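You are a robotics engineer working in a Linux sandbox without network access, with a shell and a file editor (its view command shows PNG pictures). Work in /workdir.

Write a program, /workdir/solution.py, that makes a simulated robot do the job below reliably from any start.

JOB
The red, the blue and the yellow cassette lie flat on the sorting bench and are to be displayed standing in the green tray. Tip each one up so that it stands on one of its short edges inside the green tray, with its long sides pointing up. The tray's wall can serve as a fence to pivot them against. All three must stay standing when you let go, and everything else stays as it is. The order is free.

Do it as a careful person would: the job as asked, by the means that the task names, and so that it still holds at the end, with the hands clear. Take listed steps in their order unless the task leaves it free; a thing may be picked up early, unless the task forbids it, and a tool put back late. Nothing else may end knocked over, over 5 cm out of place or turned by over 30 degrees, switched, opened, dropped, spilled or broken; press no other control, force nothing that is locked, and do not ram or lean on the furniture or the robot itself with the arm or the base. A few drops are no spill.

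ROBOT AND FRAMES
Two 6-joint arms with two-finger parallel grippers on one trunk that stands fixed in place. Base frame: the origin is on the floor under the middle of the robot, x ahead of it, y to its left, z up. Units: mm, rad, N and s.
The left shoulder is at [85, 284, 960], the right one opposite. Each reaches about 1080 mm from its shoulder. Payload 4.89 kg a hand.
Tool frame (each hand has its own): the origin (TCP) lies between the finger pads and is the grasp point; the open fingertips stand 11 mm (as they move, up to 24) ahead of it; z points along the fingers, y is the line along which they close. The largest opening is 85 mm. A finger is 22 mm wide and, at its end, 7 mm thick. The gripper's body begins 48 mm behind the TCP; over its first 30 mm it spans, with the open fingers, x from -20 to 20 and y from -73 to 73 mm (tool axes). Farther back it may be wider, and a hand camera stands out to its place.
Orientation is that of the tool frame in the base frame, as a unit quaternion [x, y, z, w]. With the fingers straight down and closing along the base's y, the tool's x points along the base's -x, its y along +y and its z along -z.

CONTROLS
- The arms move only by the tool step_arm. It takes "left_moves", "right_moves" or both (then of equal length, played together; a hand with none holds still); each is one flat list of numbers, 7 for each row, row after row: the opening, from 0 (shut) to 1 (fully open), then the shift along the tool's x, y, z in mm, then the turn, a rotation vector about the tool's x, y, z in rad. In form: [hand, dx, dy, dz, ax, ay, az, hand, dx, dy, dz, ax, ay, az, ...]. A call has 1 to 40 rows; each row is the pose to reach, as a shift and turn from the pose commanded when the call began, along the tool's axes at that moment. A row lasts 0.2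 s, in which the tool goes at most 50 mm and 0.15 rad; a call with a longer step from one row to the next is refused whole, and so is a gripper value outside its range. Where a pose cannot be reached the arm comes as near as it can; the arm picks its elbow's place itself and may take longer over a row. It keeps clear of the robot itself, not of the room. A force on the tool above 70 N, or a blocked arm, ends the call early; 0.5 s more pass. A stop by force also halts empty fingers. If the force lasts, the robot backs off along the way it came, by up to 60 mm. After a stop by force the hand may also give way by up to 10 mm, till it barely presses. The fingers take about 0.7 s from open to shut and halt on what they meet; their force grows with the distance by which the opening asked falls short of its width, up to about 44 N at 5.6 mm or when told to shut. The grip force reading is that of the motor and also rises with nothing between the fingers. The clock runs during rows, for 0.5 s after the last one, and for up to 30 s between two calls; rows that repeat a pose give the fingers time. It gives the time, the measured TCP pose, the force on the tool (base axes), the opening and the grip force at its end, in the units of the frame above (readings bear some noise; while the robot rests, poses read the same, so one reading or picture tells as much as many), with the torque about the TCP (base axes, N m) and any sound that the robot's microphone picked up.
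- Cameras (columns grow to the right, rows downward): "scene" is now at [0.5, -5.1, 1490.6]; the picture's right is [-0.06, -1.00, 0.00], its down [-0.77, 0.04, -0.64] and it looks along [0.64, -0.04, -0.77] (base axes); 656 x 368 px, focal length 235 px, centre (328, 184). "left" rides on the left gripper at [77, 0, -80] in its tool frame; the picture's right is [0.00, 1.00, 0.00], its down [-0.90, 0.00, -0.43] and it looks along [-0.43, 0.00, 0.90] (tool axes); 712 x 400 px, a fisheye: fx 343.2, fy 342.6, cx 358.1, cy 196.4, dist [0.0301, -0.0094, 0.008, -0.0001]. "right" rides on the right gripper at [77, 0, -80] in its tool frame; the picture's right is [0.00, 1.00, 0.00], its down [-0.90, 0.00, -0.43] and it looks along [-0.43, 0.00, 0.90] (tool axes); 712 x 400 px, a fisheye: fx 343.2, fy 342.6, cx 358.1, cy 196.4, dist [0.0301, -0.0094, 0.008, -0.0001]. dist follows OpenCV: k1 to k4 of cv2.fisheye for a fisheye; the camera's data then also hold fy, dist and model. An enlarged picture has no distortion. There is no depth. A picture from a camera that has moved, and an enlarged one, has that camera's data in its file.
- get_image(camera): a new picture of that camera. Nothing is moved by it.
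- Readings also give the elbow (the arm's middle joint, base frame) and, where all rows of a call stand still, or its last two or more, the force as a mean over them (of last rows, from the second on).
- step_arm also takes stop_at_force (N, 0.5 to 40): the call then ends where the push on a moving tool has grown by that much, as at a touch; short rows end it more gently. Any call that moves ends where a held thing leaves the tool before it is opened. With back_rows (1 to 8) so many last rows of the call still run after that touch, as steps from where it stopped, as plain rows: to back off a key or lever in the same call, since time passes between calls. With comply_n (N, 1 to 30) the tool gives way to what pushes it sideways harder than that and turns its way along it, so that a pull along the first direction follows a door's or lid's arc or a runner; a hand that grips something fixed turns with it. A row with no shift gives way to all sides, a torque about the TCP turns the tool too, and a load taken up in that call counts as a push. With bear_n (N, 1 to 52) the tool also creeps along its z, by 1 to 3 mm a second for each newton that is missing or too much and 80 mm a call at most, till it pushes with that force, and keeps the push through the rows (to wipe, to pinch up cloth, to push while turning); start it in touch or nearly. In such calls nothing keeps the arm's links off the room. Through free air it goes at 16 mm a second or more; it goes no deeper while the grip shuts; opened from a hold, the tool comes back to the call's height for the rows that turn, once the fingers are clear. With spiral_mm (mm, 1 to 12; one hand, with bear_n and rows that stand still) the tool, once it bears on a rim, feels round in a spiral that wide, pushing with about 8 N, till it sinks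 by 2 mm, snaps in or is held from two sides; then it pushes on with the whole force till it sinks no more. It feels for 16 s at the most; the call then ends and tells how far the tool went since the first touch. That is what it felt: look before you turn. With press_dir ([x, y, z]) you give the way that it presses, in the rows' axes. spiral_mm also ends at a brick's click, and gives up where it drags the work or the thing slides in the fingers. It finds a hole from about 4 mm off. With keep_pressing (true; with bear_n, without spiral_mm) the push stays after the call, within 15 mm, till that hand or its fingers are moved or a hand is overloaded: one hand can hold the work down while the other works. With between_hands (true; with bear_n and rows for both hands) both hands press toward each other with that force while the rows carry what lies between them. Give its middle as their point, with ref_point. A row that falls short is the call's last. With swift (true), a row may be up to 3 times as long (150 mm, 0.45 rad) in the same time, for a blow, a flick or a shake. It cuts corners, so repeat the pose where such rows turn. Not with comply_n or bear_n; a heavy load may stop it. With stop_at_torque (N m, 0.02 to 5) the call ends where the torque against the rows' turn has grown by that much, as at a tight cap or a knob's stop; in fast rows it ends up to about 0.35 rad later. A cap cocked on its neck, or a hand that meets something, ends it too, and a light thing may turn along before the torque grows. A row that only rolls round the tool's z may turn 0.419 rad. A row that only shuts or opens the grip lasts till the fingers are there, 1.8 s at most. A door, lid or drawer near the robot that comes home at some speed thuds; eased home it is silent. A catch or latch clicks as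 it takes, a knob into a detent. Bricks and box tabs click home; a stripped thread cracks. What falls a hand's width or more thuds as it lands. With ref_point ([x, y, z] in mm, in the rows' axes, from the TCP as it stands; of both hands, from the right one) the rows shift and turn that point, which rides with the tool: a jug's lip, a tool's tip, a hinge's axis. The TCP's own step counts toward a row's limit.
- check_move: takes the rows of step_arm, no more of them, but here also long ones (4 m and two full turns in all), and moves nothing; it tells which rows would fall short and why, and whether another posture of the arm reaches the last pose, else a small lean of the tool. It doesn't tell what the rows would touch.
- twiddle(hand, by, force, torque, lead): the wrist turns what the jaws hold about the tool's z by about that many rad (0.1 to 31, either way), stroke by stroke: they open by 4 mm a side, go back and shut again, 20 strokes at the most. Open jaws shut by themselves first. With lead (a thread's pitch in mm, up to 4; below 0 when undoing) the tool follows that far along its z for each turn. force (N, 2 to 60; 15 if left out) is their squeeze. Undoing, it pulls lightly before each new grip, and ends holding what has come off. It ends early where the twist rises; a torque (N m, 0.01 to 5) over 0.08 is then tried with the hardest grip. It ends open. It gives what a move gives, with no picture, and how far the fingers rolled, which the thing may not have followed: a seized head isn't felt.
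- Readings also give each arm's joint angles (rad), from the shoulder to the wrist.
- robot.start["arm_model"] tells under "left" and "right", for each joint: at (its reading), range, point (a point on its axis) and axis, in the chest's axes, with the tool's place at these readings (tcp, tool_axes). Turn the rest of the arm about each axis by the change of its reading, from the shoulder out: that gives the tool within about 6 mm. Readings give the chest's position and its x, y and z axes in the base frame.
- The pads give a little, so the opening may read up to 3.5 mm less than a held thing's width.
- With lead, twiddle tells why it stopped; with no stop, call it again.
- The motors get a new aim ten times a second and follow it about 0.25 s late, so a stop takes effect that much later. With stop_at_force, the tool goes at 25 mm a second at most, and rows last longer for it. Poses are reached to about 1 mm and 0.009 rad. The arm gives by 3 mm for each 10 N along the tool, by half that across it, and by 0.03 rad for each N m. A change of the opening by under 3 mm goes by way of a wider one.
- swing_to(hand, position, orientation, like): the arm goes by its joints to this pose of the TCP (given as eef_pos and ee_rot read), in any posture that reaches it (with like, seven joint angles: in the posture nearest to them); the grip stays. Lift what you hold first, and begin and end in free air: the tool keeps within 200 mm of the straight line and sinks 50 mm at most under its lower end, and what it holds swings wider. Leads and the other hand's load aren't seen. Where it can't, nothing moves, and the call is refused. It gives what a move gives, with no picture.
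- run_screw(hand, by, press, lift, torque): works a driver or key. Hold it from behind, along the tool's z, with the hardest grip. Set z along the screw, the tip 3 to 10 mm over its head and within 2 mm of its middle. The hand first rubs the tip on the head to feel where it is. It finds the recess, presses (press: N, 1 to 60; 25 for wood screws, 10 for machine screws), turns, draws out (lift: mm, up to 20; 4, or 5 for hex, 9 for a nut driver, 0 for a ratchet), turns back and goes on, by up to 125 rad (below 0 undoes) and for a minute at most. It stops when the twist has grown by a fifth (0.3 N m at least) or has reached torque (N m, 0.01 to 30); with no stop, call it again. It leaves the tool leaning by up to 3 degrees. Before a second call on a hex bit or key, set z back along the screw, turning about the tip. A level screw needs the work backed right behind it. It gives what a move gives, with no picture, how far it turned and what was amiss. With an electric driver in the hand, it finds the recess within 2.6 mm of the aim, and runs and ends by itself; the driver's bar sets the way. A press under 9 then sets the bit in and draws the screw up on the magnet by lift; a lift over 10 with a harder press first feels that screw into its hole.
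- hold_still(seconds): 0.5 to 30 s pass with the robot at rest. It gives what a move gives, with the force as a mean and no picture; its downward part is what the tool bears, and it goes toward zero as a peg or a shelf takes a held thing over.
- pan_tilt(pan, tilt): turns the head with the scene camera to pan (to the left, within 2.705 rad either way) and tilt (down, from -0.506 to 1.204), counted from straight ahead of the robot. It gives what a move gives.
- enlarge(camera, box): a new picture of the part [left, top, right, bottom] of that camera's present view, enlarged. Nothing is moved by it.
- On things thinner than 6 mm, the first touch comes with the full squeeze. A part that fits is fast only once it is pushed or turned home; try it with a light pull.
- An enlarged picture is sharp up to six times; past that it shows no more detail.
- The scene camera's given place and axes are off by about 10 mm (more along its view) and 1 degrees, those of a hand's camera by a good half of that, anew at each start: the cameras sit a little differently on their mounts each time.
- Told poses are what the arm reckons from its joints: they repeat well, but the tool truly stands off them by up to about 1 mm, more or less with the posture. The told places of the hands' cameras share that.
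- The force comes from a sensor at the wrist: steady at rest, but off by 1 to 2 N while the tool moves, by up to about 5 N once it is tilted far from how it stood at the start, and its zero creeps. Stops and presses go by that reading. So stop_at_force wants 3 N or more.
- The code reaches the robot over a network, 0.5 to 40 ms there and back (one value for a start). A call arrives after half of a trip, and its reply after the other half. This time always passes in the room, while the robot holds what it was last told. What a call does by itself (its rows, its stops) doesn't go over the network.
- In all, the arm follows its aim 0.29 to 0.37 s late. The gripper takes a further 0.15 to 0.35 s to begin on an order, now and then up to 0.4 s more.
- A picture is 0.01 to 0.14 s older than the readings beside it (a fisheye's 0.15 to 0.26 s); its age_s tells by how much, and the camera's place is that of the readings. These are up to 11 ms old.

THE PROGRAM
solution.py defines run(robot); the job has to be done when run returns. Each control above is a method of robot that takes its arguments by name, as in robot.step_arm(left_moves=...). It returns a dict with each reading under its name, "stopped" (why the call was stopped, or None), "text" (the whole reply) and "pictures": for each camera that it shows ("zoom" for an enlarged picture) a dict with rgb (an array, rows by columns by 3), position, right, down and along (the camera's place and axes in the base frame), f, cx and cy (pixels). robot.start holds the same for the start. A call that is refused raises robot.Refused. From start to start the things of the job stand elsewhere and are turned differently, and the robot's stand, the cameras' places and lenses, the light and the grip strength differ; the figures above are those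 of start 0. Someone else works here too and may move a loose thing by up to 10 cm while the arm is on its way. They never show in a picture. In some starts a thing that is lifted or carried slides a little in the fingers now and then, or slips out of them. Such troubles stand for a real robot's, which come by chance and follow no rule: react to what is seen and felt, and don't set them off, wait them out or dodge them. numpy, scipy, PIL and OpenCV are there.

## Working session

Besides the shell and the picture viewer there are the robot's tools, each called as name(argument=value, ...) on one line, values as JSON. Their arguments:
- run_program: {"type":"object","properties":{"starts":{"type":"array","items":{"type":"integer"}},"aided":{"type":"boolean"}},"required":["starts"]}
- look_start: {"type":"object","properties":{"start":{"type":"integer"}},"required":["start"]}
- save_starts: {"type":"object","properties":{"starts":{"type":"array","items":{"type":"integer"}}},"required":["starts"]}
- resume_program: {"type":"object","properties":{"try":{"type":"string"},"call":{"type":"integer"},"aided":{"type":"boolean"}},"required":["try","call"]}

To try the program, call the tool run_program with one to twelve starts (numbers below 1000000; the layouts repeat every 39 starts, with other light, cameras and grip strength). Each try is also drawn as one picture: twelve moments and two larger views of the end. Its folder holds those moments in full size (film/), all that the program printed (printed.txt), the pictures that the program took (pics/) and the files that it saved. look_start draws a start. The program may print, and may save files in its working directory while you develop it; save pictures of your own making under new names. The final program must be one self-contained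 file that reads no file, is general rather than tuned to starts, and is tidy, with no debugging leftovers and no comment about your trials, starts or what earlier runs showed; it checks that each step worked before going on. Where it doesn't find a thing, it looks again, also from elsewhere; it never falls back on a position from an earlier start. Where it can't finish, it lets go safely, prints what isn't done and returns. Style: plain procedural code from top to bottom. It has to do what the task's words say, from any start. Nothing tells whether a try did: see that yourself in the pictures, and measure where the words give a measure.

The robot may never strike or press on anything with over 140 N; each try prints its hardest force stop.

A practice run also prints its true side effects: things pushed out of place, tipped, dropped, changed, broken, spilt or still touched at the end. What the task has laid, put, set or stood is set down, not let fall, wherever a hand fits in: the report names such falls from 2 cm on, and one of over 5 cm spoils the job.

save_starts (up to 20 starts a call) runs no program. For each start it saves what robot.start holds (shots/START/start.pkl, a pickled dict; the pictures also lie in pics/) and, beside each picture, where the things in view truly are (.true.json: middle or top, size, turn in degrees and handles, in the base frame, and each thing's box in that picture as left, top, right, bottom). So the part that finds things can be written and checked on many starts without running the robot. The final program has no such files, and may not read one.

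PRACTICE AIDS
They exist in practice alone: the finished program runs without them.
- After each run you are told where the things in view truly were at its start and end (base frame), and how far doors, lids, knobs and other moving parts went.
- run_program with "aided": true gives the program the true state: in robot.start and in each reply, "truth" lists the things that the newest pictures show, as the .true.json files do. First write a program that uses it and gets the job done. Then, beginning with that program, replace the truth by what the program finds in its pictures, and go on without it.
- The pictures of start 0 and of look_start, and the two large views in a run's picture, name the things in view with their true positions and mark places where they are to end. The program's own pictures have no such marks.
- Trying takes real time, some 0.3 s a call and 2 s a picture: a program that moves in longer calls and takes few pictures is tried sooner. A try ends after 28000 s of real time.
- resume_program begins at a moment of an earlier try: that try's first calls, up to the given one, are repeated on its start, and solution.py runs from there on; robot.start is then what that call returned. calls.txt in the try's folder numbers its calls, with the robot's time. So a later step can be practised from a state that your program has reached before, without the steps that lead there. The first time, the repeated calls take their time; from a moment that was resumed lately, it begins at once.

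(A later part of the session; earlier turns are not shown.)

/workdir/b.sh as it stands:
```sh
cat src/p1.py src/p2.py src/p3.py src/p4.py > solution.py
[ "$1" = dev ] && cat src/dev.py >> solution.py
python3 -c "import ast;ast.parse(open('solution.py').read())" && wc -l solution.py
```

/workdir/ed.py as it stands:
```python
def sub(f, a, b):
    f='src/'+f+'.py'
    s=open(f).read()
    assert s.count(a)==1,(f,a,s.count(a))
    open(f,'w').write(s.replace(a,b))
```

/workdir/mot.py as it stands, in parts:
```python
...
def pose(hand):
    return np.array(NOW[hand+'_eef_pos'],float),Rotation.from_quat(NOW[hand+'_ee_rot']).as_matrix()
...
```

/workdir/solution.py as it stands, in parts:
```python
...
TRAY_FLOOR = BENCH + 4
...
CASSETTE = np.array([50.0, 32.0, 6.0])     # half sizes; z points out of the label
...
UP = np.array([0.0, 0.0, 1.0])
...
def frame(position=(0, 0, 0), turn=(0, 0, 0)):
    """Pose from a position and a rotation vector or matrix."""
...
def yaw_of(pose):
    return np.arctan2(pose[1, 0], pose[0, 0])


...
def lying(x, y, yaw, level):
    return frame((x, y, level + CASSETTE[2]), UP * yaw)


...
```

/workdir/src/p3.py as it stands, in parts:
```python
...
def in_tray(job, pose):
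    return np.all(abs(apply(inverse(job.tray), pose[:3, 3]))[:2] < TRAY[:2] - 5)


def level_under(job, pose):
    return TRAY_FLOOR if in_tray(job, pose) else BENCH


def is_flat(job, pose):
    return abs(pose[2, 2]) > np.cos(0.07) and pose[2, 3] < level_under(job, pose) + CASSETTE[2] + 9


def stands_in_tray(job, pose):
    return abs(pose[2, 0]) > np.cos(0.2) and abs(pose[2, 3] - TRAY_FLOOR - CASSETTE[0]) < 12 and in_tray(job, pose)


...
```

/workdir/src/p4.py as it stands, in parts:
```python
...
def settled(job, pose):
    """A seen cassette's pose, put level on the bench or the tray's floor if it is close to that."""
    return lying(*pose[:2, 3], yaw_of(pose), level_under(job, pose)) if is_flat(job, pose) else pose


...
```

```bash
cd /workdir && ls runs | tail -30; cat sv.py lg.py sl.py; cat t34.py; grep -h "find_near" runs/019*/log.txt | awk '{print $NF, $(NF-1), $(NF-2), $(NF-3)}' | grep -v "zz1.00" | head -120
```

```text
018_start11
018_start12
018_start13
018_start2
018_start7
018_start9
019_start1
019_start12
019_start17
019_start19
019_start22
019_start25
019_start26
019_start30
019_start31
019_start32
019_start6
019_start9
020_start12
020_start14
020_start16
020_start17
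020_start23
020_start9
021_start16
021_start17
021_start24
021_start27
021_start28
021_start9
from lg import *
import re,glob,os
def surveys(run):
    L=load(run); txt=open(f'runs/{run}/log.txt').read()
    out=[]
    for k,m in enumerate(re.finditer(r'survey from view (\d+)',txt)):
        a=int(m[1]); b=a
        looks={int(x) for x in re.findall(r'look #(\d+)',txt)}
        nxt=[int(x) for x in re.findall(r'survey from view (\d+)',txt) if int(x)>a]
        while b<len(L['views']) and b not in looks and b<a+26 and b not in nxt: b+=1
        T={}
        for v in L['views'][a:b]:
            for t in v['truth'] or []:
                if t['name']=='cassette' and t['centre'][2]>700: T[tuple(t['centre'])]=t
        if k<len(L['jobs']): out.append((k,a,b,T))
    return L,out
def views_for(L,k,a,b):
    job=SimpleNamespace(**L['jobs'][k]); job.field=job.field.astype(np.float32)
    return job,[view(L,i,job.mount[L['views'][i]['hand']]) for i in range(a,b)]
def one(run):
    L,S=surveys(run)
    for k,a,b,T in S:
        f=f'runs/{run}/groups{k}.pkl'
        if os.path.exists(f): continue
        job,V=views_for(L,k,a,b); job.cassettes={}
        for i,v in enumerate(V): v['i']=i
        G=[('label',[(v['i'],p,support(v,'label',p)) for v,p in g]) for g in find_lying(V,'label')]
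        if k: G+=[('shell',[(v['i'],p,support(v,'shell',p)) for v,p in g]) for g in find_lying([view_of(job,v,None) for v in V],'shell')]
        pickle.dump((G,T),open(f,'wb'))
    return run
if __name__=='__main__':
    from multiprocessing import Pool
    cv2.setNumThreads(1)
    runs=[os.path.basename(os.path.dirname(p)) for pat in sys.argv[1:] for p in sorted(glob.glob(f'runs/{pat}*/log.pkl'))]
    with Pool(2) as P: print(P.map(one,runs,1))
import pickle,sys,time,json
from types import SimpleNamespace
exec(''.join(open(f'src/p{i}.py').read() for i in (1,2,3,4)))
np.set_printoptions(precision=1,suppress=True,linewidth=200)
def load(run):
    L=pickle.load(open(f'runs/{run}/log.pkl','rb'))
    L['job']=SimpleNamespace(**L['jobs'][0]) if L['jobs'] else None
    if L['job']: L['job'].field=L['job'].field.astype(np.float32)
    return L
def view(L,i,mount=None):
    v=L['views'][i]
    m=inverse(v['told'])@v['pose'] if mount is None else mount
    return make_view(v,v['hand'],v['tool'],v['opening'],m)
def draw(v,poses,kind='label',label=''):
    im=v['rgb'][:,:,::-1].copy(); im[v['free']==0]//=2
    for p in poses:
        for u in project(v,apply(p,edges_of(kind,p,v)[:,:3])): cv2.circle(im,(int(round(u[0])),int(round(u[1]))),1,(0,255,0),-1)
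    cv2.putText(im,label,(5,20),0,.6,(0,255,255),2)
    return im
def sheet(ims,out='v/a.png',cols=2):
    while len(ims)%cols: ims.append(ims[0]*0)
    cv2.imwrite(out,np.vstack([np.hstack(ims[i:i+cols]) for i in range(0,len(ims),cols)]))
import sys,re
run,a,b=sys.argv[1],int(sys.argv[2]),int(sys.argv[3])
skip=sys.argv[4].split(',') if len(sys.argv)>4 else []
for l in open(f'runs/{run}/log.txt'):
    if l[0]!='[' or not l[1].isdigit(): continue
    n=int(l[1:l.index(']')]); w=l.split()[1]
    if a<=n<=b and w not in ['sight','carry','slide','pick','bring','tray_moved']+skip:
        l=re.sub(r'stopped in row (\d+) \((\w+) hand\): (.{0,32})[^\[]*',r'row\1 \3 ',l.rstrip())
        l=re.sub(r'(\d)\.\d\b',r'\1',l).replace('  ',' ').replace(', ',',').replace("'",'')
        print(l[:int(__import__('os').environ.get('W',210))])
from sv import *
L=load('021_start28')
def show(job,c):
    t=time.time();hand,tool,room=plan_grasp(job,c); held=inverse(tool)@job.cassettes[c]; pl,r=plan_stand(job,hand,held,c)
    print(c,job.cassettes[c][:3,3],hand,'lean',round(np.degrees(np.arcsin(tool[2,0]))),'room',round(room),'place',pl[:3,3],round(r),round(time.time()-t,1))
for k in (3,4,-1):
    job=SimpleNamespace(**L['jobs'][k]); job.field=job.field.astype(np.float32); job.steps=dict.fromkeys(COLOURS,0)
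    print(k,down_in_tray(job))
    for c in job.cassettes:
        show(job,c)
        if c in down_in_tray(job) and not is_flat(job,job.cassettes[c]): print('topple',plan_topple(job,c) is not None)
for c in [c for c in job.cassettes if c not in down_in_tray(job)]:
    del job.cassettes[c]; b=plan_slide(job,'blue'); print('without',c,b and b[3][:2,3]); 
None -> yellow find_near
zz-0.01> xz-89.5 yaw8 <813.2,-49.6,851.7
zz-0.01> xz-89.5 yaw-15 <712.6,-57.1,851.4
zz-0.01> xz-89.3 yaw-56 <733.2,21.9,852.7
zz-0.01> xz-89.3 yaw-55 <733.2,22.0,852.8
None -> yellow find_near
zz0.01> xz-89.4 yaw163 <814.4,-48.8,850.4
zz0.01> xz-89.3 yaw132 <713.2,-58.0,849.2
None -> yellow find_near
zz0.01> xz89.4 yaw-30 <783.2,105.3,854.5
zz0.01> xz89.5 yaw-40 <738.3,26.8,853.9
zz0.01> xz-89.5 yaw-157 <676.3,86.8,851.1
zz0.00> xz89.4 yaw-54 <738.6,20.3,852.2
None -> yellow find_near
zz0.01> xz89.3 yaw-13 <785.6,100.2,850.0
zz0.01> xz-89.6 yaw164 <676.4,87.0,850.0
zz0.00> xz-89.6 yaw137 <808.0,43.8,853.8
zz-0.00> xz-89.7 yaw68 <749.2,-23.8,853.1
zz0.01> xz-89.5 yaw-178 <700.2,52.2,853.5
zz-0.01> xz-89.4 yaw-6 <747.4,-23.7,854.5
None -> yellow find_near
zz0.01> xz-89.5 yaw165 <809.0,44.1,852.9
zz0.00> xz-89.7 yaw-170 <700.5,52.2,852.1
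zz0.00> xz89.6 yaw-114 <848.8,105.6,852.9
zz-0.00> xz89.6 yaw-128 <769.3,66.7,853.8
zz0.01> xz89.4 yaw-54 <752.4,154.7,852.7
zz0.01> xz89.2 yaw-60 <766.0,66.3,852.8
zz0.01> xz89.4 yaw-43 <752.2,154.7,852.7
None -> blue find_near
zz0.01> xz89.5 yaw-68 <851.1,105.5,851.2
None -> yellow find_near
None -> yellow find_near
zz0.00> xz-89.6 yaw112 <814.0,-18.9,852.9
zz0.01> xz89.3 yaw-30 <740.2,-68.6,853.1
zz0.00> xz-89.6 yaw79 <710.3,17.3,854.5
zz-0.00> xz-89.6 yaw68 <710.2,17.4,854.4
None -> yellow find_near
zz0.01> xz-89.3 yaw144 <814.7,-19.3,851.6
zz0.01> xz89.1 yaw-44 <741.6,-69.6,851.4
zz-0.00> xz-89.7 yaw81 <776.0,169.3,853.6
zz0.00> xz-89.8 yaw125 <768.1,81.4,852.2
zz-0.00> xz-89.9 yaw57 <685.3,112.9,853.7
zz-0.00> xz-89.9 yaw49 <770.8,80.6,853.2
zz0.00> xz-89.9 yaw145 <685.4,112.9,853.6
None -> blue find_near
zz0.01> xz-89.5 yaw-141 <777.3,169.5,852.2
zz0.01> xz89.6 yaw28 <745.5,176.5,853.0
zz0.01> xz-89.6 yaw-174 <742.3,86.0,854.1
zz-0.01> xz89.5 yaw-121 <655.8,113.8,854.7
None -> red find_near
zz0.01> xz89.5 yaw28 <746.0,178.5,852.5
zz-0.00> xz89.8 yaw-102 <655.7,113.6,854.3
zz0.01> xz-89.7 yaw-141 <742.6,85.5,853.6
zz0.01> xz89.6 yaw-39 <846.3,132.1,853.6
zz0.01> xz-89.5 yaw148 <788.5,60.2,852.7
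zz0.02> xz88.8 yaw-10 <738.8,136.3,853.7
None -> red find_near
zz0.02> xz89.0 yaw-22 <845.4,129.9,851.2
zz0.01> xz89.4 yaw-9 <738.0,136.0,851.9
zz0.01> xz-89.5 yaw169 <789.0,59.3,850.5
None -> yellow find_near
zz-0.00> xz-89.7 yaw-13 <744.5,2.1,851.4
zz-0.00> xz-89.8 yaw11 <693.1,-71.3,850.7
None -> yellow find_near
zz0.00> xz-89.7 yaw-162 <745.4,0.4,850.7
zz0.00> xz-89.7 yaw-151 <693.8,-74.6,850.7
None -> red find_near
zz0.02> xz-88.7 yaw149 <635.5,-1.4,853.3
zz0.02> xz-88.7 yaw147 <635.6,-1.4,853.1
None -> yellow find_near
zz0.01> xz-89.4 yaw131 <749.6,1.9,851.4
zz0.00> xz-89.7 yaw139 <696.0,-71.9,852.4
```

```bash
cd /workdir && cat ed.py && python3 - <<'E'
from ed import sub
sub('src/p3.py','''def stands_in_tray(job, pose):
    return abs(pose[2, 0]) > np.cos(0.2) and abs(pose[2, 3] - TRAY_FLOOR - CASSETTE[0]) < 12 and in_tray(job, pose)
''','''def is_upright(job, pose):
    return abs(pose[2, 0]) > np.cos(0.12) and abs(pose[2, 3] - level_under(job, pose) - CASSETTE[0]) < 14


def stands_in_tray(job, pose):
    return is_upright(job, pose) and in_tray(job, pose)
''')
sub('src/p4.py','''    """A seen cassette's pose, put level on the bench or the tray's floor if it is close to that."""
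    return lying(*pose[:2, 3], yaw_of(pose), level_under(job, pose)) if is_flat(job, pose) else pose
''','''    """A seen cassette's pose, put flat or upright on the bench or the tray's floor if it is close to that."""
    level = level_under(job, pose)
    if is_upright(job, pose):
        lean = np.cross(pose[:3, 0] * np.sign(pose[2, 0]), UP)
        return frame((*pose[:2, 3], level + CASSETTE[0]), lean) @ frame(turn=pose[:3, :3])
    return lying(*pose[:2, 3], yaw_of(pose), level) if is_flat(job, pose) else pose
''')
E
sh b.sh dev; (echo "SEED=0"; cat x7.py) >> solution.py
```

```text
def sub(f, a, b):
    f='src/'+f+'.py'
    s=open(f).read()
    assert s.count(a)==1,(f,a,s.count(a))
    open(f,'w').write(s.replace(a,b))
1555 solution.py
Traceback (most recent call last):
  File "<stdin>", line 2, in <module>
  File "/workdir/ed.py", line 3, in sub
    s=open(f).read()
      ~~~~^^^
FileNotFoundError: [Errno 2] No such file or directory: 'src/src/p3.py.py'
```

```bash
cd /workdir && python3 - <<'E'
from ed import sub
sub('p3','''def stands_in_tray(job, pose):
    return abs(pose[2, 0]) > np.cos(0.2) and abs(pose[2, 3] - TRAY_FLOOR - CASSETTE[0]) < 12 and in_tray(job, pose)
''','''def is_upright(job, pose):
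    return abs(pose[2, 0]) > np.cos(0.12) and abs(pose[2, 3] - level_under(job, pose) - CASSETTE[0]) < 14


def stands_in_tray(job, pose):
    return is_upright(job, pose) and in_tray(job, pose)
''')
sub('p4','''    """A seen cassette's pose, put level on the bench or the tray's floor if it is close to that."""
    return lying(*pose[:2, 3], yaw_of(pose), level_under(job, pose)) if is_flat(job, pose) else pose
''','''    """A seen cassette's pose, put flat or upright on the bench or the tray's floor if it is close to that."""
    level = level_under(job, pose)
    if is_upright(job, pose):
        lean = np.cross(pose[:3, 0] * np.sign(pose[2, 0]), UP)
        return frame((*pose[:2, 3], level + CASSETTE[0]), lean) @ frame(turn=pose[:3, :3])
    return lying(*pose[:2, 3], yaw_of(pose), level) if is_flat(job, pose) else pose
''')
E
sh b.sh dev; (echo "SEED=0"; cat x7.py) >> solution.py
```

```text
1563 solution.py
```

run_program(starts=[9,28,15,18,29,33], aided=true)

```text
start 9: the program ran to its end; ended at 801 s after 663 calls; force stops 0; side effects: none; picture: runs/022_start9/film.png
truly, at the start (base frame, mm): cassette middle [810.0, 399.0, 806.0], turned 160.0 degrees; sell tray top [833.0, -30.0, 804.0], turned -92.0 degrees; cassette middle [815.0, -315.0, 806.0], turned -132.0 degrees; cassette middle [1032.0, -155.0, 806.0], turned -116.0 degrees; tray middle [833.0, -30.0, 825.0], turned -92.0 degrees; battery tester contact slider middle [987.0, -325.0, 837.0], slid to 0.0 (shut 0.0, open 13.0); battery middle [950.0, -440.0, 825.0], turned -33.0 degrees
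truly, at the end (base frame, mm): cassette middle [780.0, 10.0, 854.0], turned 83.0 degrees; sell tray top [833.0, -30.0, 804.0], turned -92.0 degrees; cassette middle [833.0, -65.0, 854.0], turned -97.0 degrees; cassette middle [890.0, 5.0, 854.0], turned 83.0 degrees
truly, parts that move: battery tester contact slider slides from 0 (shut) to 13 (open) mm: 0 at the start, 0 to 0 on the way, 0 at the end; disc cleaner lid turns from 0 (shut) to 100 (open) degrees: -0 at the start, -0 to -0 on the way, -0 at the end; hinged disc case lid turns from 0 (shut) to 120 (open) degrees: -0 at the start, -0 to -0 on the way, -0 at the end; disc cleaner crank turns from 0 (shut) to 360 (open) degrees: 0 at the start, 0 to 0 on the way, 0 at the end; cassette rewinder lid turns from 0 (shut) to 100 (open) degrees: -0 at the start, -0 to -0 on the way, -0 at the end; cassette rewinder crank turns from 0 (shut) to 360 (open) degrees: 0 at the start, 0 to 0 on the way, 0 at the end; mantel clock winding key turns from 0 (shut) to 360 (open) degrees: 0 at the start, 0 to 0 on the way, 0 at the end; music box lid turns from 0 (shut) to 100 (open) degrees: -0 at the start, -0 to -0 on the way, -0 at the end
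survey3 tilts slide-y pick-y DROP LETFALL survey3 tilts slide-y pick-y set pick-b LETFALL survey3 tilts pick-b set pick-r LETFALL resting3 survey3 tilts90@50 pick-r DROP resting3 survey3 tilts90@50 pick-r set

start 28: the program ran to its end; ended at 786 s after 625 calls; force stops 0; side effects: none; picture: runs/022_start28/film.png
truly, at the start (base frame, mm): cassette middle [700.0, 293.0, 806.0], turned -178.0 degrees; sell tray top [804.0, 7.0, 804.0], turned 98.0 degrees; cassette middle [770.0, -392.0, 806.0], turned -61.0 degrees; cassette middle [977.0, -110.0, 806.0], turned 107.0 degrees; tray middle [804.0, 7.0, 825.0], turned 98.0 degrees; battery middle [950.0, -390.0, 825.0], turned -33.0 degrees; battery middle [950.0, -426.0, 825.0], turned -56.0 degrees; battery middle [950.0, -462.0, 825.0], turned -47.0 degrees
truly, at the end (base frame, mm): cassette middle [807.0, -30.0, 854.0], turned -66.0 degrees; sell tray top [804.0, 7.0, 804.0], turned 98.0 degrees; cassette middle [742.0, 33.0, 854.0], turned -179.0 degrees; cassette middle [851.0, 48.0, 854.0], turned 114.0 degrees
truly, parts that move: hinged disc case lid turns from 0 (shut) to 120 (open) degrees: -0 at the start, -0 to -0 on the way, -0 at the end; disc cleaner lid turns from 0 (shut) to 100 (open) degrees: -0 at the start, -0 to -0 on the way, -0 at the end; disc cleaner crank turns from 0 (shut) to 360 (open) degrees: 0 at the start, 0 to 0 on the way, 0 at the end; cassette rewinder lid turns from 0 (shut) to 100 (open) degrees: -0 at the start, -0 to -0 on the way, -0 at the end; cassette rewinder crank turns from 0 (shut) to 360 (open) degrees: 0 at the start, 0 to 0 on the way, 0 at the end; battery tester contact slider slides from 0 (shut) to 13 (open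) mm: 0 at the start, 0 to 0 on the way, 0 at the end; mantel clock winding key turns from 0 (shut) to 360 (open) degrees: 0 at the start, 0 to 0 on the way, 0 at the end; mantel clock second hand turns from 0 (shut) to 360 (open) degrees: 0 at the start, 0 to 0 on the way, 0 at the end
survey3 tilts slide-y pick-y LETFALL survey3 tilts0@10 pick-y set NOPICK-b pick-b LETFALL resting3 survey3 tilts90@50 pick-b set pick-r LETFALL resting2 survey3 tilts90@36 pick-b set MADEROOM TOPPLE-r slide-r pick-r noheld set pick-b set

start 15: the program ran to its end; ended at 912 s after 720 calls; force stops 0; side effects: none; picture: runs/022_start15/film.png
truly, at the start (base frame, mm): cassette middle [778.0, 410.0, 806.0], turned -159.0 degrees; sell tray top [758.0, 133.0, 804.0], turned 172.0 degrees; cassette middle [744.0, -89.0, 806.0], turned 118.0 degrees; cassette middle [956.0, 37.0, 806.0], turned 11.0 degrees; tray middle [758.0, 133.0, 825.0], turned 172.0 degrees
truly, at the end (base frame, mm): cassette middle [751.0, 99.0, 854.0], turned 96.0 degrees; sell tray top [758.0, 133.0, 804.0], turned 172.0 degrees; cassette middle [705.0, 160.0, 854.0], turned 174.0 degrees; cassette middle [814.0, 161.0, 854.0], turned -84.0 degrees
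truly, parts that move: hinged disc case lid turns from 0 (shut) to 120 (open) degrees: -0 at the start, -0 to -0 on the way, -0 at the end; disc cleaner crank turns from 0 (shut) to 360 (open) degrees: 0 at the start, 0 to 0 on the way, 0 at the end; disc cleaner lid turns from 0 (shut) to 100 (open) degrees: -0 at the start, -0 to -0 on the way, -0 at the end; cassette rewinder lid turns from 0 (shut) to 100 (open) degrees: -0 at the start, -0 to -0 on the way, -0 at the end; cassette rewinder crank turns from 0 (shut) to 360 (open) degrees: 0 at the start, 0 to 0 on the way, 0 at the end; battery tester contact slider slides from 0 (shut) to 13 (open) mm: 0 at the start, 0 to 0 on the way, 0 at the end; mantel clock winding key turns from 0 (shut) to 360 (open) degrees: 0 at the start, 0 to 0 on the way, 0 at the end; music box crank turns from 0 (shut) to 360 (open) degrees: 0 at the start, 0 to 0 on the way, 0 at the end
survey3 tilts NOPICK-y NOPICK-y slide-y pick-y DROP LETFALL survey3 tilts pick-y set pick-r LETFALL resting3 survey3 tilts90@50 pick-r set pick-b LETFALL resting1 survey3 tilts151@34 pick-b noheld set UNSEEN-b resting3 survey3 tilts29@34 pick-b noheld set

start 18: the program ran to its end; ended at 2155 s after 1573 calls; force stops 0; side effects: none; picture: runs/022_start18/film.png
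truly, at the start (base frame, mm): cassette middle [840.0, 259.0, 806.0], turned 99.0 degrees; sell tray top [757.0, 37.0, 804.0], turned -1.0 degrees; cassette middle [741.0, -229.0, 806.0], turned 152.0 degrees; cassette middle [978.0, -6.0, 806.0], turned 7.0 degrees; tray middle [757.0, 37.0, 825.0], turned -1.0 degrees; battery tester contact slider middle [987.0, -275.0, 837.0], slid to 0.0 (shut 0.0, open 13.0); battery middle [950.0, -390.0, 825.0], turned -33.0 degrees; battery middle [950.0, -426.0, 825.0], turned -56.0 degrees; battery tester middle [1010.0, -240.0, 825.0], turned -90.0 degrees; battery middle [990.0, -390.0, 825.0], turned -71.0 degrees; battery middle [950.0, -462.0, 825.0], turned -47.0 degrees; battery middle [990.0, -426.0, 825.0], turned -59.0 degrees; battery middle [990.0, -462.0, 825.0], turned -23.0 degrees
truly, at the end (base frame, mm): cassette middle [758.0, 0.0, 854.0], turned 20.0 degrees; sell tray top [759.0, 37.0, 804.0], turned -1.0 degrees; cassette middle [814.0, 71.0, 854.0], turned 83.0 degrees; cassette middle [787.0, 283.0, 850.0], turned 89.0 degrees
truly, parts that move: battery tester contact slider slides from 0 (shut) to 13 (open) mm: 0 at the start, 0 to 0 on the way, 0 at the end; hinged disc case lid turns from 0 (shut) to 120 (open) degrees: -0 at the start, -0 to -0 on the way, -0 at the end; disc cleaner lid turns from 0 (shut) to 100 (open) degrees: -0 at the start, -0 to -0 on the way, -0 at the end; disc cleaner crank turns from 0 (shut) to 360 (open) degrees: 0 at the start, 0 to 0 on the way, 0 at the end; cassette rewinder lid turns from 0 (shut) to 100 (open) degrees: -0 at the start, -0 to -0 on the way, -0 at the end; cassette rewinder crank turns from 0 (shut) to 360 (open) degrees: 0 at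 the start, 0 to 0 on the way, 0 at the end; mantel clock second hand turns from 0 (shut) to 360 (open) degrees: 0 at the start, 0 to 0 on the way, 0 at the end; mantel clock winding key turns from 0 (shut) to 360 (open) degrees: 0 at the start, 0 to 0 on the way, 0 at the end
Not done: the blue cassette does not stand in the tray.
survey3 tilts NOPICK-y slide-y slide-y pick-y LETFALL resting5 survey3 tilts pick-r LETFALL resting3 survey3 tilts pick-y set pick-r noheld set pick-b LETFALL UNSEEN-y UNSEEN-r resting3 resting1 resting0 survey2 tilts151@34/164@24/21@28 resting4 resting0 resting0 survey3 tilts151@34/164@24/21@28 pick-r set UNSEEN-y NOPICK-y resting4 resting0 resting0 survey3 tilts152@33/180@10/90@50 slide-r noroom resting5 resting0 resting0 survey2 tilts150@34/180@10/90@50 resting4 resting0 resting0 survey2 tilts150@34/180@10/90@50 resting5 resting0 resting0 survey2 tilts150@34/180@10/90@50 resting4 resting0 resting0 survey2 tilts150@34/180@10/90@50 pick-r set slide-y pick-y set pick-r set

start 29: the program ran to its end; ended at 920 s after 715 calls; force stops 0; side effects: tape was dropped, not set down; picture: runs/022_start29/film.png
truly, at the start (base frame, mm): cassette middle [784.0, 380.0, 806.0], turned -67.0 degrees; sell tray top [701.0, 94.0, 804.0], turned -176.0 degrees; cassette middle [738.0, -318.0, 806.0], turned 103.0 degrees; cassette middle [815.0, -176.0, 806.0], turned 135.0 degrees; tray middle [701.0, 94.0, 825.0], turned -176.0 degrees; battery tester contact slider middle [937.0, -275.0, 837.0], slid to 0.0 (shut 0.0, open 13.0); battery middle [900.0, -390.0, 825.0], turned -33.0 degrees; battery tester middle [960.0, -240.0, 825.0], turned -90.0 degrees; battery middle [900.0, -426.0, 825.0], turned -56.0 degrees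; battery middle [940.0, -390.0, 825.0], turned -71.0 degrees; battery middle [900.0, -462.0, 825.0], turned -47.0 degrees
truly, at the end (base frame, mm): cassette middle [713.0, 117.0, 854.0], turned 171.0 degrees; sell tray top [701.0, 94.0, 804.0], turned -176.0 degrees; cassette middle [643.0, 124.0, 854.0], turned -10.0 degrees; cassette middle [682.0, 54.0, 854.0], turned 171.0 degrees
truly, parts that move: battery tester contact slider slides from 0 (shut) to 13 (open) mm: 0 at the start, 0 to 0 on the way, 0 at the end; hinged disc case lid turns from 0 (shut) to 120 (open) degrees: -0 at the start, -0 to -0 on the way, -0 at the end; disc cleaner crank turns from 0 (shut) to 360 (open) degrees: 0 at the start, 0 to 0 on the way, 0 at the end; disc cleaner lid turns from 0 (shut) to 100 (open) degrees: -0 at the start, -0 to -0 on the way, -0 at the end; cassette rewinder lid turns from 0 (shut) to 100 (open) degrees: -0 at the start, -0 to -0 on the way, -0 at the end; cassette rewinder crank turns from 0 (shut) to 360 (open) degrees: 0 at the start, 0 to 0 on the way, 0 at the end; music box lid turns from 0 (shut) to 100 (open) degrees: -0 at the start, -0 to -0 on the way, -0 at the end; music box crank turns from 0 (shut) to 360 (open) degrees: 0 at the start, 0 to 0 on the way, 0 at the end
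survey3 tilts pick-y LETFALL resting4 survey3 tilts90@50 pick-y set pick-r LETFALL UNSEEN-y resting1 resting0 resting0 survey2 tilts UNSEEN-r resting2 survey3 tilts NOPICK-r pick-r set pick-b LETFALL resting3 survey3 tilts pick-b set

start 33: the program ran to its end; ended at 703 s after 553 calls; force stops 0; side effects: none; picture: runs/022_start33/film.png
truly, at the start (base frame, mm): cassette middle [792.0, 328.0, 806.0], turned -98.0 degrees; sell tray top [728.0, -43.0, 804.0], turned -24.0 degrees; cassette middle [667.0, -261.0, 806.0], turned 127.0 degrees; cassette middle [999.0, -120.0, 806.0], turned 117.0 degrees; tray middle [728.0, -43.0, 825.0], turned -24.0 degrees; cassette rewinder lid middle [977.0, 120.0, 879.0], turned to -0.0 degrees (shut 0.0, open 100.0); cassette rewinder middle [980.0, 120.0, 837.0], turned -90.0 degrees; hinged disc case lid middle [934.0, 380.0, 809.0], turned to -0.0 degrees (shut 0.0, open 120.0); hinged disc case middle [935.0, 380.0, 804.0], turned -90.0 degrees
truly, at the end (base frame, mm): cassette middle [713.0, -74.0, 854.0], turned 89.0 degrees; sell tray top [728.0, -43.0, 804.0], turned -24.0 degrees; cassette middle [694.0, 12.0, 854.0], turned 89.0 degrees; cassette middle [793.0, -32.0, 854.0], turned 89.0 degrees
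truly, parts that move: cassette rewinder lid turns from 0 (shut) to 100 (open) degrees: -0 at the start, -0 to -0 on the way, -0 at the end; hinged disc case lid turns from 0 (shut) to 120 (open) degrees: -0 at the start, -0 to -0 on the way, -0 at the end; disc cleaner lid turns from 0 (shut) to 100 (open) degrees: -0 at the start, -0 to -0 on the way, -0 at the end; disc cleaner crank turns from 0 (shut) to 360 (open) degrees: 0 at the start, 0 to 0 on the way, 0 at the end; cassette rewinder crank turns from 0 (shut) to 360 (open) degrees: 0 at the start, 0 to 0 on the way, 0 at the end; mantel clock winding key turns from 0 (shut) to 360 (open) degrees: 0 at the start, 0 to 0 on the way, 0 at the end; music box lid turns from 0 (shut) to 100 (open) degrees: -0 at the start, -0 to -0 on the way, -0 at the end; music box crank turns from 0 (shut) to 360 (open) degrees: 0 at the start, 0 to 0 on the way, 0 at the end
survey3 tilts slide-y pick-y LETFALL resting3 survey3 tilts90@50 pick-y set pick-r LETFALL resting3 survey3 tilts90@50 pick-r set pick-b LETFALL resting3 survey3 tilts90@50 pick-b set
```

```bash
cd /workdir; W=230 python3 sl.py 022_start29 150 620 stop,plan_grasp | head -90
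```

```text
[205] ring views 53 58 [812 -89]
[205] find_resting (,,,,,) arr(2,) -> (<809,-93,850 yaw-130 xz-89 zz-0.01>,<809,-93,850 yaw-175 xz-89 zz-0.00>,<809,-93,850 yaw31 xz89 zz0.01>,<809,-93,850 yaw-134 xz-89 zz0.01>)
[205] survey {red: <783,378,806 yaw-67 xz0 zz1.00>,blue: <738,-318,806 yaw103 xz0 zz1.00>,yellow: <809,-93,850 yaw-130 xz-90 zz-0.00>} <700,92,825 yaw5 xz0 zz1.00> [array([-8,3,-3]),array([-4,1,-2])]
[205]  truth {(784,380,806): 0,(738,-318,806): 0,(810,-93,850): 90}
[210] look #58 right <786,-119,941 yaw-128 xz-44 zz-0.71> 85 [(c,[784,380,806],-67,0),(c,[738,-318,806],103,0),(c,[810,-93,850],-119,90),(t,[701,94,825],-176,0)]
[210] find_near  yellow -> <811,-93,848 yaw-150 xz-89 zz-0.00>
[210] approach right yellow <799,-106,879 yaw-128 xz-45 zz-0.71> -> <801,-105,879 yaw-128 xz-45 zz-0.71>
[220] look #59 right <735,131,952 yaw-175 xz-45 zz-0.71> 64 [(c,[784,380,806],-67,0),(c,[738,-318,806],103,0),(c,[750,133,923],-110,90),(t,[701,94,825],-176,0)]
[220] held_pose  yellow <9,-0,31 yaw-0 xz45 zz0.71> -> <9,-0,32 yaw-0 xz46 zz0.69>
[225] look #60 right <736,131,883 yaw-176 xz-44 zz-0.72> 64 [(c,[784,380,806],-67,0),(c,[738,-318,806],103,0),(c,[751,132,854],-1,89),(t,[701,94,825],-176,0)]
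[225] held_pose  yellow <9,-0,32 yaw-0 xz46 zz0.69> -> <9,-0,32 yaw-0 xz45 zz0.70>
[225] set_down yellow right <9,-0,32 yaw-0 xz46 zz0.69> <751,132,854 yaw-178 xz-90 zz-0.00> -> True
[229] look #61 right <719,129,946 yaw-176 xz-44 zz-0.72> 85 [(c,[784,380,806],-67,0),(c,[738,-318,806],103,0),(c,[751,132,854],11,90),(t,[701,94,825],-176,0)]
[229] find_near  yellow -> <751,131,853 yaw-167 xz-89 zz-0.00>
[236] look #62 left <801,335,884 yaw113 xz45 zz-0.71> 85 [(c,[784,380,806],-67,0),(c,[738,-318,806],103,0),(c,[751,132,854],11,90),(t,[701,94,825],-176,0)]
[236] find_near  red -> <782,379,804 yaw-67 xz0 zz1.00>
[236] approach left red <794,351,821 yaw113 xz45 zz-0.71> -> <793,352,821 yaw113 xz45 zz-0.71>
[247] LETFALL red
[249] survey from view 63
[332] look #89 right <914,-575,1070 yaw1 xz37 zz-0.79> 85 [(c,[713,117,854],112,90),(c,[738,-318,806],103,0),(c,[751,132,854],70,90)]
[332] find_near  yellow -> None
[337] look #90 right <608,131,1043 yaw-180 xz-34 zz-0.83> 85 [(c,[713,117,854],112,90),(c,[738,-318,806],103,0),(c,[751,132,854],70,90),(t,[701,94,825],-176,0)]
[337] find_near  yellow -> None
[356] ring views 91 96 [751 131]
[356] find_resting (,,,,,) arr(2,) -> (<750,130,852 yaw79 xz-89 zz-0.00>)
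[375] ring views 96 101 [703 57. ]
[375] find_resting (,,,,,) arr(2,) -> ()
[392] ring views 101 106 [812 -89]
[392] find_resting (,,,,,) arr(2,) -> ()
[392] survey {blue: <737,-318,806 yaw103 xz0 zz1.00>,red: <750,130,854 yaw79 xz-90 zz-0.00>} <700,92,825 yaw5 xz0 zz1.00> [array([-8,3,-3]),array([-4,1,-2])]
[392]  truth {(713,117,854): 90,(738,-318,806): 0,(751,132,854): 90}
[392] survey from view 106
[475] look #132 right <915,-600,1069 yaw1 xz37 zz-0.79> 85 [(c,[713,117,854],112,90),(c,[738,-318,806],103,0),(c,[751,132,854],70,90)]
[475] find_near  red -> None
[480] look #133 right <606,130,1042 yaw180 xz-34 zz-0.82> 85 [(c,[713,117,854],112,90),(c,[738,-318,806],103,0),(c,[751,132,854],70,90),(t,[701,94,825],-176,0)]
[480] find_near  red -> None
[499] ring views 134 139 [750 130]
[499] find_resting (,,,,,) arr(2,) -> (<750,130,852 yaw13 xz-89 zz-0.01>,<712,115,854 yaw127 xz-89 zz0.01>)
[499] survey {blue: <737,-318,806 yaw103 xz0 zz1.00>,red: <750,130,854 yaw13 xz-90 zz-0.00>,yellow: <712,115,854 yaw127 xz-90 zz0.00>} <700,92,825 yaw5 xz0 zz1.00> [array([-8,3,-3]),array([-4,1,-2])]
[499]  truth {(713,117,854): 90,(738,-318,806): 0,(751,132,854): 90}
[506] look #139 left <774,132,957 yaw5 xz-24 zz-0.91> 85 [(c,[713,117,854],112,90),(c,[738,-318,806],103,0),(c,[751,132,854],70,90),(t,[701,94,825],-176,0)]
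[506] find_near  red -> <749,131,849 yaw-172 xz-89 zz-0.01>
[506] approach left red <763,131,889 yaw5 xz-25 zz-0.91> -> None
[509] look #140 left <771,134,957 yaw5 xz-25 zz-0.90> 85 [(c,[713,117,854],112,90),(c,[738,-318,806],103,0),(c,[751,132,854],70,90),(t,[701,94,825],-176,0)]
[509] find_near  red -> None
[512] look #141 left <625,203,1042 yaw150 xz-34 zz-0.82> 85 [(c,[713,117,854],112,90),(c,[738,-318,806],103,0),(c,[751,132,854],70,90),(t,[701,94,825],-176,0)]
[512] find_near  red -> <751,129,851 yaw-52 xz-89 zz0.01>
[514] approach left red <761,132,889 yaw5 xz-25 zz-0.91> -> <764,130,889 yaw4 xz-25 zz-0.91>
[526] look #142 left <672,50,959 yaw-160 xz-25 zz-0.90> 64 [(c,[713,117,854],126,90),(c,[738,-318,806],103,0),(c,[686,56,924],-117,90),(t,[701,94,825],-176,0)]
[526] held_pose  red <2,0,38 yaw0 xz65 zz-0.42> -> <3,-0,45 yaw0 xz67 zz-0.38>
[531] look #143 left <672,50,890 yaw-160 xz-22 zz-0.92> 64 [(c,[713,117,854],-133,90),(c,[738,-318,806],103,0),(c,[684,54,854],20,92),(t,[701,94,825],-176,0)]
[531] held_pose  red <3,-0,45 yaw0 xz67 zz-0.38> -> <4,-0,44 yaw0 xz67 zz-0.38>
[531] set_down red left <3,-0,45 yaw0 xz67 zz-0.38> <685,55,854 yaw-172 xz-90 zz0.00> -> True
[535] look #144 left <663,47,959 yaw-160 xz-22 zz-0.92> 85 [(c,[713,117,854],-155,90),(c,[738,-318,806],103,0),(c,[682,54,854],19,90),(t,[701,94,825],-176,0)]
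[535] find_near  red -> <683,51,849 yaw169 xz-89 zz0.01>
[542] look #145 right <748,-363,884 yaw103 xz45 zz-0.70> 85 [(c,[713,117,854],-155,90),(c,[738,-318,806],103,0),(c,[682,54,854],19,90)]
[542] find_near  blue -> <738,-318,807 yaw103 xz-0 zz1.00>
[542] approach right blue <744,-346,821 yaw103 xz45 zz-0.71> -> <745,-346,821 yaw103 xz45 zz-0.71>
[555] LETFALL blue
[557] survey from view 146
```

View /workdir/runs/022_start29/film.png

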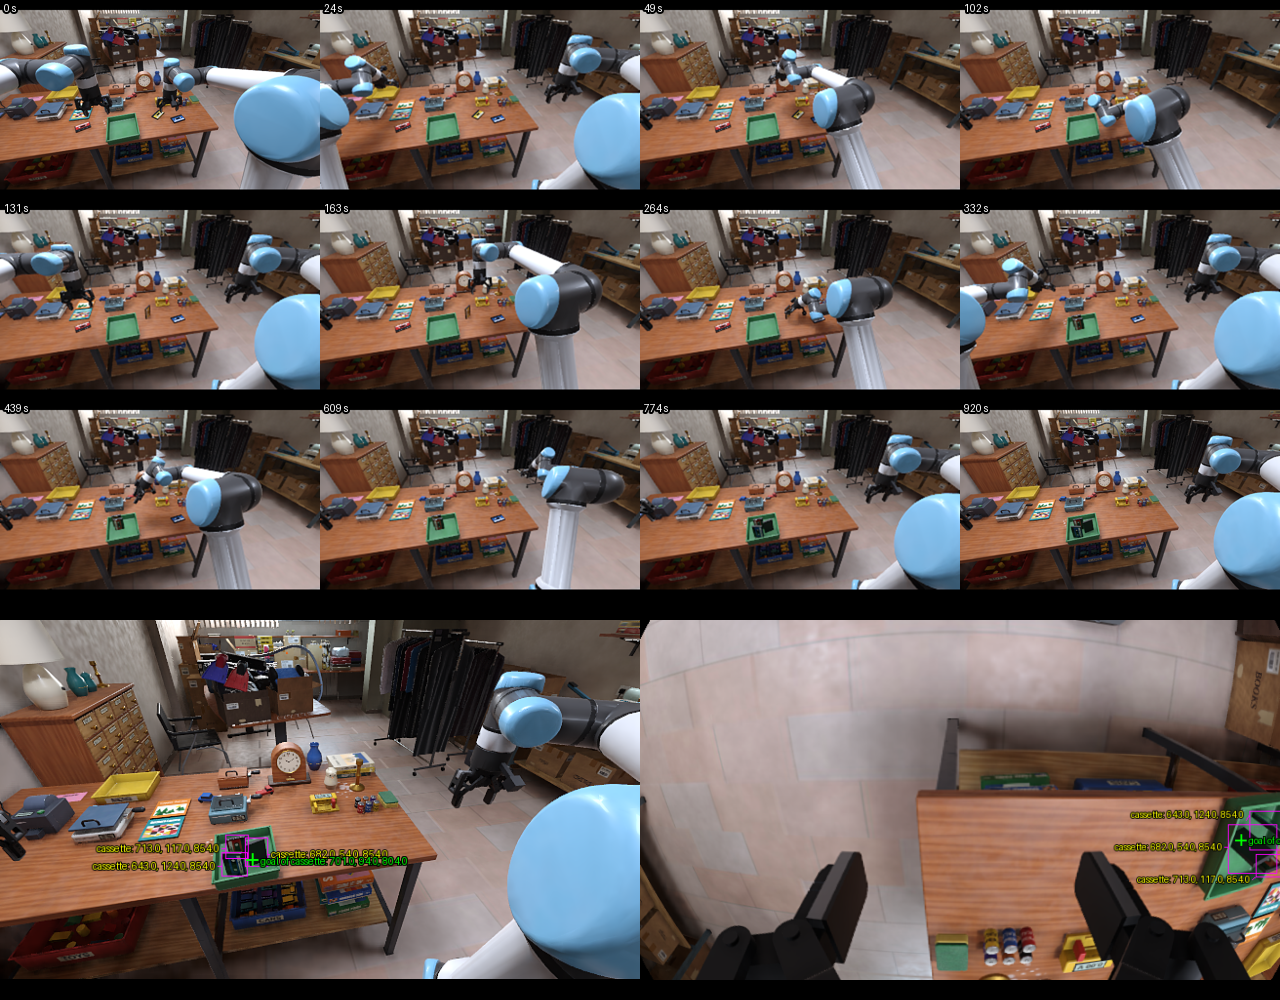

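```bash
cd /workdir && W=250 python3 sl.py 022_start18 520 1600 stop,held_pose,approach | grep -v "ring views" | cut -c1-250 | head -90
```

```text
[521] look #131 right <914,-599,1069 yaw0 xz37 zz-0.79> 84 [(c,[821,-1,834],-2,151),(c,[710,28,824],-27,164),(c,[771,0,828],178,21)]
[521] find_near  yellow -> None
[524] look #132 right <598,70,1041 yaw150 xz-34 zz-0.82> 84 [(c,[821,-1,834],-2,151),(c,[710,28,824],-27,164),(c,[771,0,828],178,21),(t,[757,37,825],-1,0)]
[524] find_near  yellow -> None
[527] look #133 right <585,-37,1043 yaw-165 xz-34 zz-0.83> 84 [(c,[821,-1,834],-2,151),(c,[710,28,824],-27,164),(c,[771,0,828],178,21),(t,[757,37,825],-1,0)]
[527] find_near  yellow -> None
[528] look #134 right <585,-37,1043 yaw-165 xz-34 zz-0.83> 84 [(c,[821,-1,834],-2,151),(c,[710,28,824],-27,164),(c,[771,0,828],178,21),(t,[757,37,825],-1,0)]
[528] find_near  red -> None
[531] look #135 right <635,-38,1042 yaw-165 xz-34 zz-0.83> 84 [(c,[821,-1,834],-2,151),(c,[710,28,824],-27,164),(c,[771,0,828],178,21),(t,[757,37,825],-1,0)]
[531] find_near  red -> None
[534] look #136 right <651,69,1042 yaw150 xz-34 zz-0.83> 84 [(c,[821,-1,834],-2,151),(c,[710,28,824],-27,164),(c,[771,0,828],178,21),(t,[757,37,825],-1,0)]
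[534] find_near  red -> None
[548] find_resting (,,,,,) arr(2,) -> (<771,-0,828 yaw178 xz-20 zz0.94>,<772,-1,827 yaw177 xz-19 zz0.94>,<772,-1,827 yaw177 xz-19 zz0.94>)
[567] find_resting (,,,,,) arr(2,) -> (<710,27,824 yaw153 xz-16 zz0.96>)
[584] find_resting (,,,,,) arr(2,) -> ()
[584] survey {red: <771,-0,828 yaw178 xz-20 zz0.94>,yellow: <710,27,824 yaw153 xz-16 zz0.96>} <758,35,825 yaw-1 xz0 zz1.00> [array([ 0,2. ,-5]),array([ 1,4,-8. ])]
[584]  truth {(821,-1,834): 151,(710,28,824): 164,(771,0,828): 21}
[584] survey from view 151
[685] find_resting (,,,,,) arr(2,) -> (<772,-1,827 yaw178 xz-21 zz0.93>,<772,-0,828 yaw178 xz-21 zz0.93>,<772,-0,828 yaw178 xz-21 zz0.93>,<710,27,824 yaw153 xz-16 zz0.96>)
[704] find_resting (,,,,,) arr(2,) -> ()
[721] find_resting (,,,,,) arr(2,) -> ()
[721] survey {red: <772,-1,827 yaw178 xz-21 zz0.93>,yellow: <710,27,824 yaw153 xz-16 zz0.96>,blue: <1002,-541,827 yaw-2 xz-4 zz1.00>} <758,36,825 yaw-1 xz0 zz1.00> [array([ 0,2. ,-5]),array([ 1,4,-8. ])]
[721]  truth {(821,-1,834): 151,(710,28,824): 164,(771,0,828): 21}
[721] plan_grasp red -> (left,<788,-1,851 yaw178 xz8 zz-0.99>,5)
[728] look #192 left <791,-1,921 yaw178 xz8 zz-0.99> 84 [(c,[821,-1,834],-2,151),(c,[710,28,824],-27,164),(c,[771,0,828],178,21),(t,[757,37,825],-1,0)]
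[728] find_near  red -> <770,-0,826 yaw178 xz-22 zz0.93>
[738] look #193 left <772,285,942 yaw180 xz-60 zz-0.50> 64 [(c,[821,13,833],-1,152),(c,[706,58,810],-1,180),(c,[789,285,919],161,89),(t,[759,37,825],-1,0)]
[743] look #194 left <769,283,873 yaw179 xz-61 zz-0.48> 64 [(c,[821,13,833],-1,152),(c,[706,58,810],-1,180),(c,[787,284,850],103,90),(t,[759,37,825],-1,0)]
[743] set_down red left <12,-0,27 yaw0 xz28 zz-0.88> <788,284,850 yaw179 xz-90 zz0.00> -> True
[747] look #195 left <748,284,930 yaw179 xz-61 zz-0.48> 84 [(c,[821,13,833],-1,152),(c,[706,58,810],-1,180),(c,[787,283,850],89,90),(t,[759,37,825],-1,0)]
[747] find_near  red -> <788,282,848 yaw-164 xz-89 zz0.01>
[747] plan_grasp yellow -> (right,<731,17,847 yaw153 xz28 zz-0.88>,18)
[754] look #196 right <742,11,914 yaw153 xz28 zz-0.88> 84 [(c,[821,13,833],-1,152),(c,[706,58,810],-1,180),(c,[787,283,850],89,90),(t,[759,37,825],-1,0)]
[754] find_near  yellow -> None
[757] look #197 right <799,-126,982 yaw120 xz51 zz-0.62> 84 [(c,[821,13,833],-1,152),(c,[706,58,810],-1,180),(c,[787,283,850],89,90),(t,[759,37,825],-1,0)]
[757] find_near  yellow -> None
[760] look #198 right <692,96,1049 yaw105 xz-14 zz-0.97> 84 [(c,[821,13,833],-1,152),(c,[706,58,810],-1,180),(c,[787,283,850],89,90),(t,[759,37,825],-1,0)]
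[760] find_near  yellow -> None
[763] look #199 right <643,45,1050 yaw165 xz-14 zz-0.97> 84 [(c,[821,13,833],-1,152),(c,[706,58,810],-1,180),(c,[787,283,850],89,90),(t,[759,37,825],-1,0)]
[763] find_near  yellow -> None
[763] survey from view 200
[868] find_resting (,,,,,) arr(2,) -> (<706,56,810 yaw-1 xz-0 zz1.00>,<822,12,832 yaw-1 xz29 zz0.87>,<822,12,832 yaw-1 xz29 zz0.87>,<822,12,832 yaw179 xz-29 zz0.87>)
[885] find_resting (,,,,,) arr(2,) -> ()
[904] find_resting (,,,,,) arr(2,) -> ()
[904] survey {red: <706,56,810 yaw-1 xz0 zz1.00>,yellow: <822,12,832 yaw-1 xz29 zz0.87>,blue: <1002,-542,826 yaw-2 xz-5 zz1.00>} <760,36,825 yaw179 xz0 zz1.00> [array([ 0,2. ,-5]),array([ 1,4,-8. ])]
[904]  truth {(821,13,833): 152,(706,58,810): 180,(787,283,850): 90}
[904] plan_grasp red -> (left,<730,56,826 yaw179 xz30 zz-0.87>,4)
[904] plan_slide red -> (left,20,arr(9,4,4),<731,81,810 yaw-1 xz0 zz1.00>)
[909] look #241 left <713,48,910 yaw129 xz24 zz-0.91> 20 [(c,[821,13,833],-1,152),(c,[706,58,810],-1,180),(c,[787,283,850],89,90),(t,[759,37,825],-1,0)]
[909] find_near  red -> None
[912] look #242 left <767,91,1036 yaw30 xz-14 zz-0.97> 20 [(c,[821,13,833],-1,152),(c,[706,58,810],-1,180),(c,[787,283,850],89,90),(t,[759,37,825],-1,0)]
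[912] find_near  red -> <705,57,809 yaw-1 xz-1 zz1.00>
[927] look #243 left <738,73,911 yaw129 xz25 zz-0.91> 20 [(c,[824,14,834],-6,150),(c,[731,82,810],-1,180),(c,[787,283,850],89,90),(t,[759,37,825],-1,0)]
[927] find_near  red -> <730,81,810 yaw-1 xz-0 zz1.00>
[927] plan_grasp red -> (left,<709,82,826 yaw-1 xz25 zz-0.91>,-8)
[927] plan_slide red -> None
[927] make_room <730,81,810 yaw-1 xz0 zz1.00> -> False
[927] survey from view 244
[1030] find_resting (,,,,,) arr(2,) -> (<732,81,809 yaw-1 xz0 zz1.00>,<824,12,833 yaw-6 xz30 zz0.86>,<824,12,834 yaw174 xz-30 zz0.86>,<824,12,834 yaw-6 xz31 zz0.86>,<824,13,834 yaw175 xz-30 zz0.86>)
[1049] find_resting (,,,,,) arr(2,) -> ()
[1066] find_resting (,,,,,) arr(2,) -> ()
[1066] survey {red: <732,81,810 yaw-1 xz0 zz1.00>,yellow: <824,12,833 yaw-6 xz30 zz0.86>} <760,36,825 yaw-1 xz0 zz1.00> [array([ 0,2. ,-5]),array([ 1,4,-8. ])]
[1066]  truth {(824,14,834): 150,(731,82,810): 180,(787,283,850): 90}
[1066] survey from view 285
[1169] find_resting (,,,,,) arr(2,) -> (<732,81,809 yaw-1 xz0 zz1.00>,<824,12,833 yaw174 xz-30 zz0.86>,<824,12,833 yaw-6 xz30 zz0.86>,<824,12,833 yaw174 xz-30 zz0.86>)
[1188] find_resting (,,,,,) arr(2,) -> ()
[1205] find_resting (,,,,,) arr(2,) -> ()
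[1205] survey {red: <732,81,810 yaw-1 xz0 zz1.00>,yellow: <824,12,833 yaw174 xz-30 zz0.86>} <760,36,825 yaw-1 xz0 zz1.00> [array([ 0,2. ,-5]),array([ 1,4,-8. ])]
[1205]  truth {(824,14,834): 150,(731,82,810): 180,(787,283,850): 90}
[1205] survey from view 326
[1308] find_resting (,,,,,) arr(2,) -> (<732,81,810 yaw-1 xz0 zz1.00>,<824,12,834 yaw-6 xz30 zz0.86>,<824,12,833 yaw-6 xz30 zz0.86>,<824,12,833 yaw174 xz-30 zz0.86>,<824,12,834 yaw174 xz-30 zz0.86>)
[1327] find_resting (,,,,,) arr(2,) -> ()
[1344] find_resting (,,,,,) arr(2,) -> ()
[1344] survey {red: <732,81,810 yaw-1 xz0 zz1.00>,yellow: <824,12,834 yaw-6 xz30 zz0.86>} <760,36,825 yaw-1 xz0 zz1.00> [array([ 0,2. ,-5]),array([ 1,4,-8. ])]
[1344]  truth {(824,14,834): 150,(731,82,810): 180,(787,283,850): 90}
[1344] survey from view 367
[1447] find_resting (,,,,,) arr(2,) -> (<824,12,833 yaw174 xz-30 zz0.86>,<732,81,809 yaw-1 xz0 zz1.00>,<824,12,833 yaw174 xz-30 zz0.86>,<824,12,833 yaw-6 xz30 zz0.86>)
[1466] find_resting (,,,,,) arr(2,) -> ()
[1483] find_resting (,,,,,) arr(2,) -> ()
[1483] survey {red: <824,12,833 yaw174 xz-30 zz0.86>,yellow: <732,81,810 yaw-1 xz0 zz1.00>} <760,36,825 yaw-1 xz0 zz1.00> [array([ 0,2. ,-5]),array([ 1,4,-8. ])]
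[1483]  truth {(824,14,834): 150,(731,82,810): 180,(787,283,850): 90}
[1483] plan_grasp red -> (left,<830,12,856 yaw174 xz4 zz-1.00>,12)
[1488] look #408 left <832,12,926 yaw174 xz4 zz-1.00> 85 [(c,[824,14,834],-6,150),(c,[731,82,810],-1,180),(c,[787,283,850],89,90),(t,[759,37,825],-1,0)]
[1488] find_near  red -> <823,12,833 yaw174 xz-30 zz0.86>
[1498] look #409 left <767,-207,936 yaw165 xz-55 zz-0.57> 64 [(c,[783,-212,920],-75,90),(c,[731,82,810],-1,180),(c,[787,283,850],89,90),(t,[759,37,825],-1,0)]
[1503] look #410 left <765,-207,866 yaw165 xz-56 zz-0.56> 64 [(c,[781,-212,850],-169,89),(c,[731,82,810],-1,180),(c,[787,283,850],89,90),(t,[759,37,825],-1,0)]
[1503] set_down red left <4,-0,24 yaw0 xz33 zz-0.83> <782,-212,850 yaw152 xz-90 zz0.00> -> True
[1507] look #411 left <745,-202,925 yaw164 xz-56 zz-0.56> 84 [(c,[781,-212,850],165,90),(c,[731,82,810],-1,180),(c,[787,283,850],89,90),(t,[759,37,825],-1,0)]
[1507] find_near  red -> <782,-213,849 yaw-164 xz-89 zz0.01>
[1507] plan_grasp yellow -> (left,<710,81,826 yaw-1 xz25 zz-0.91>,-8)
```

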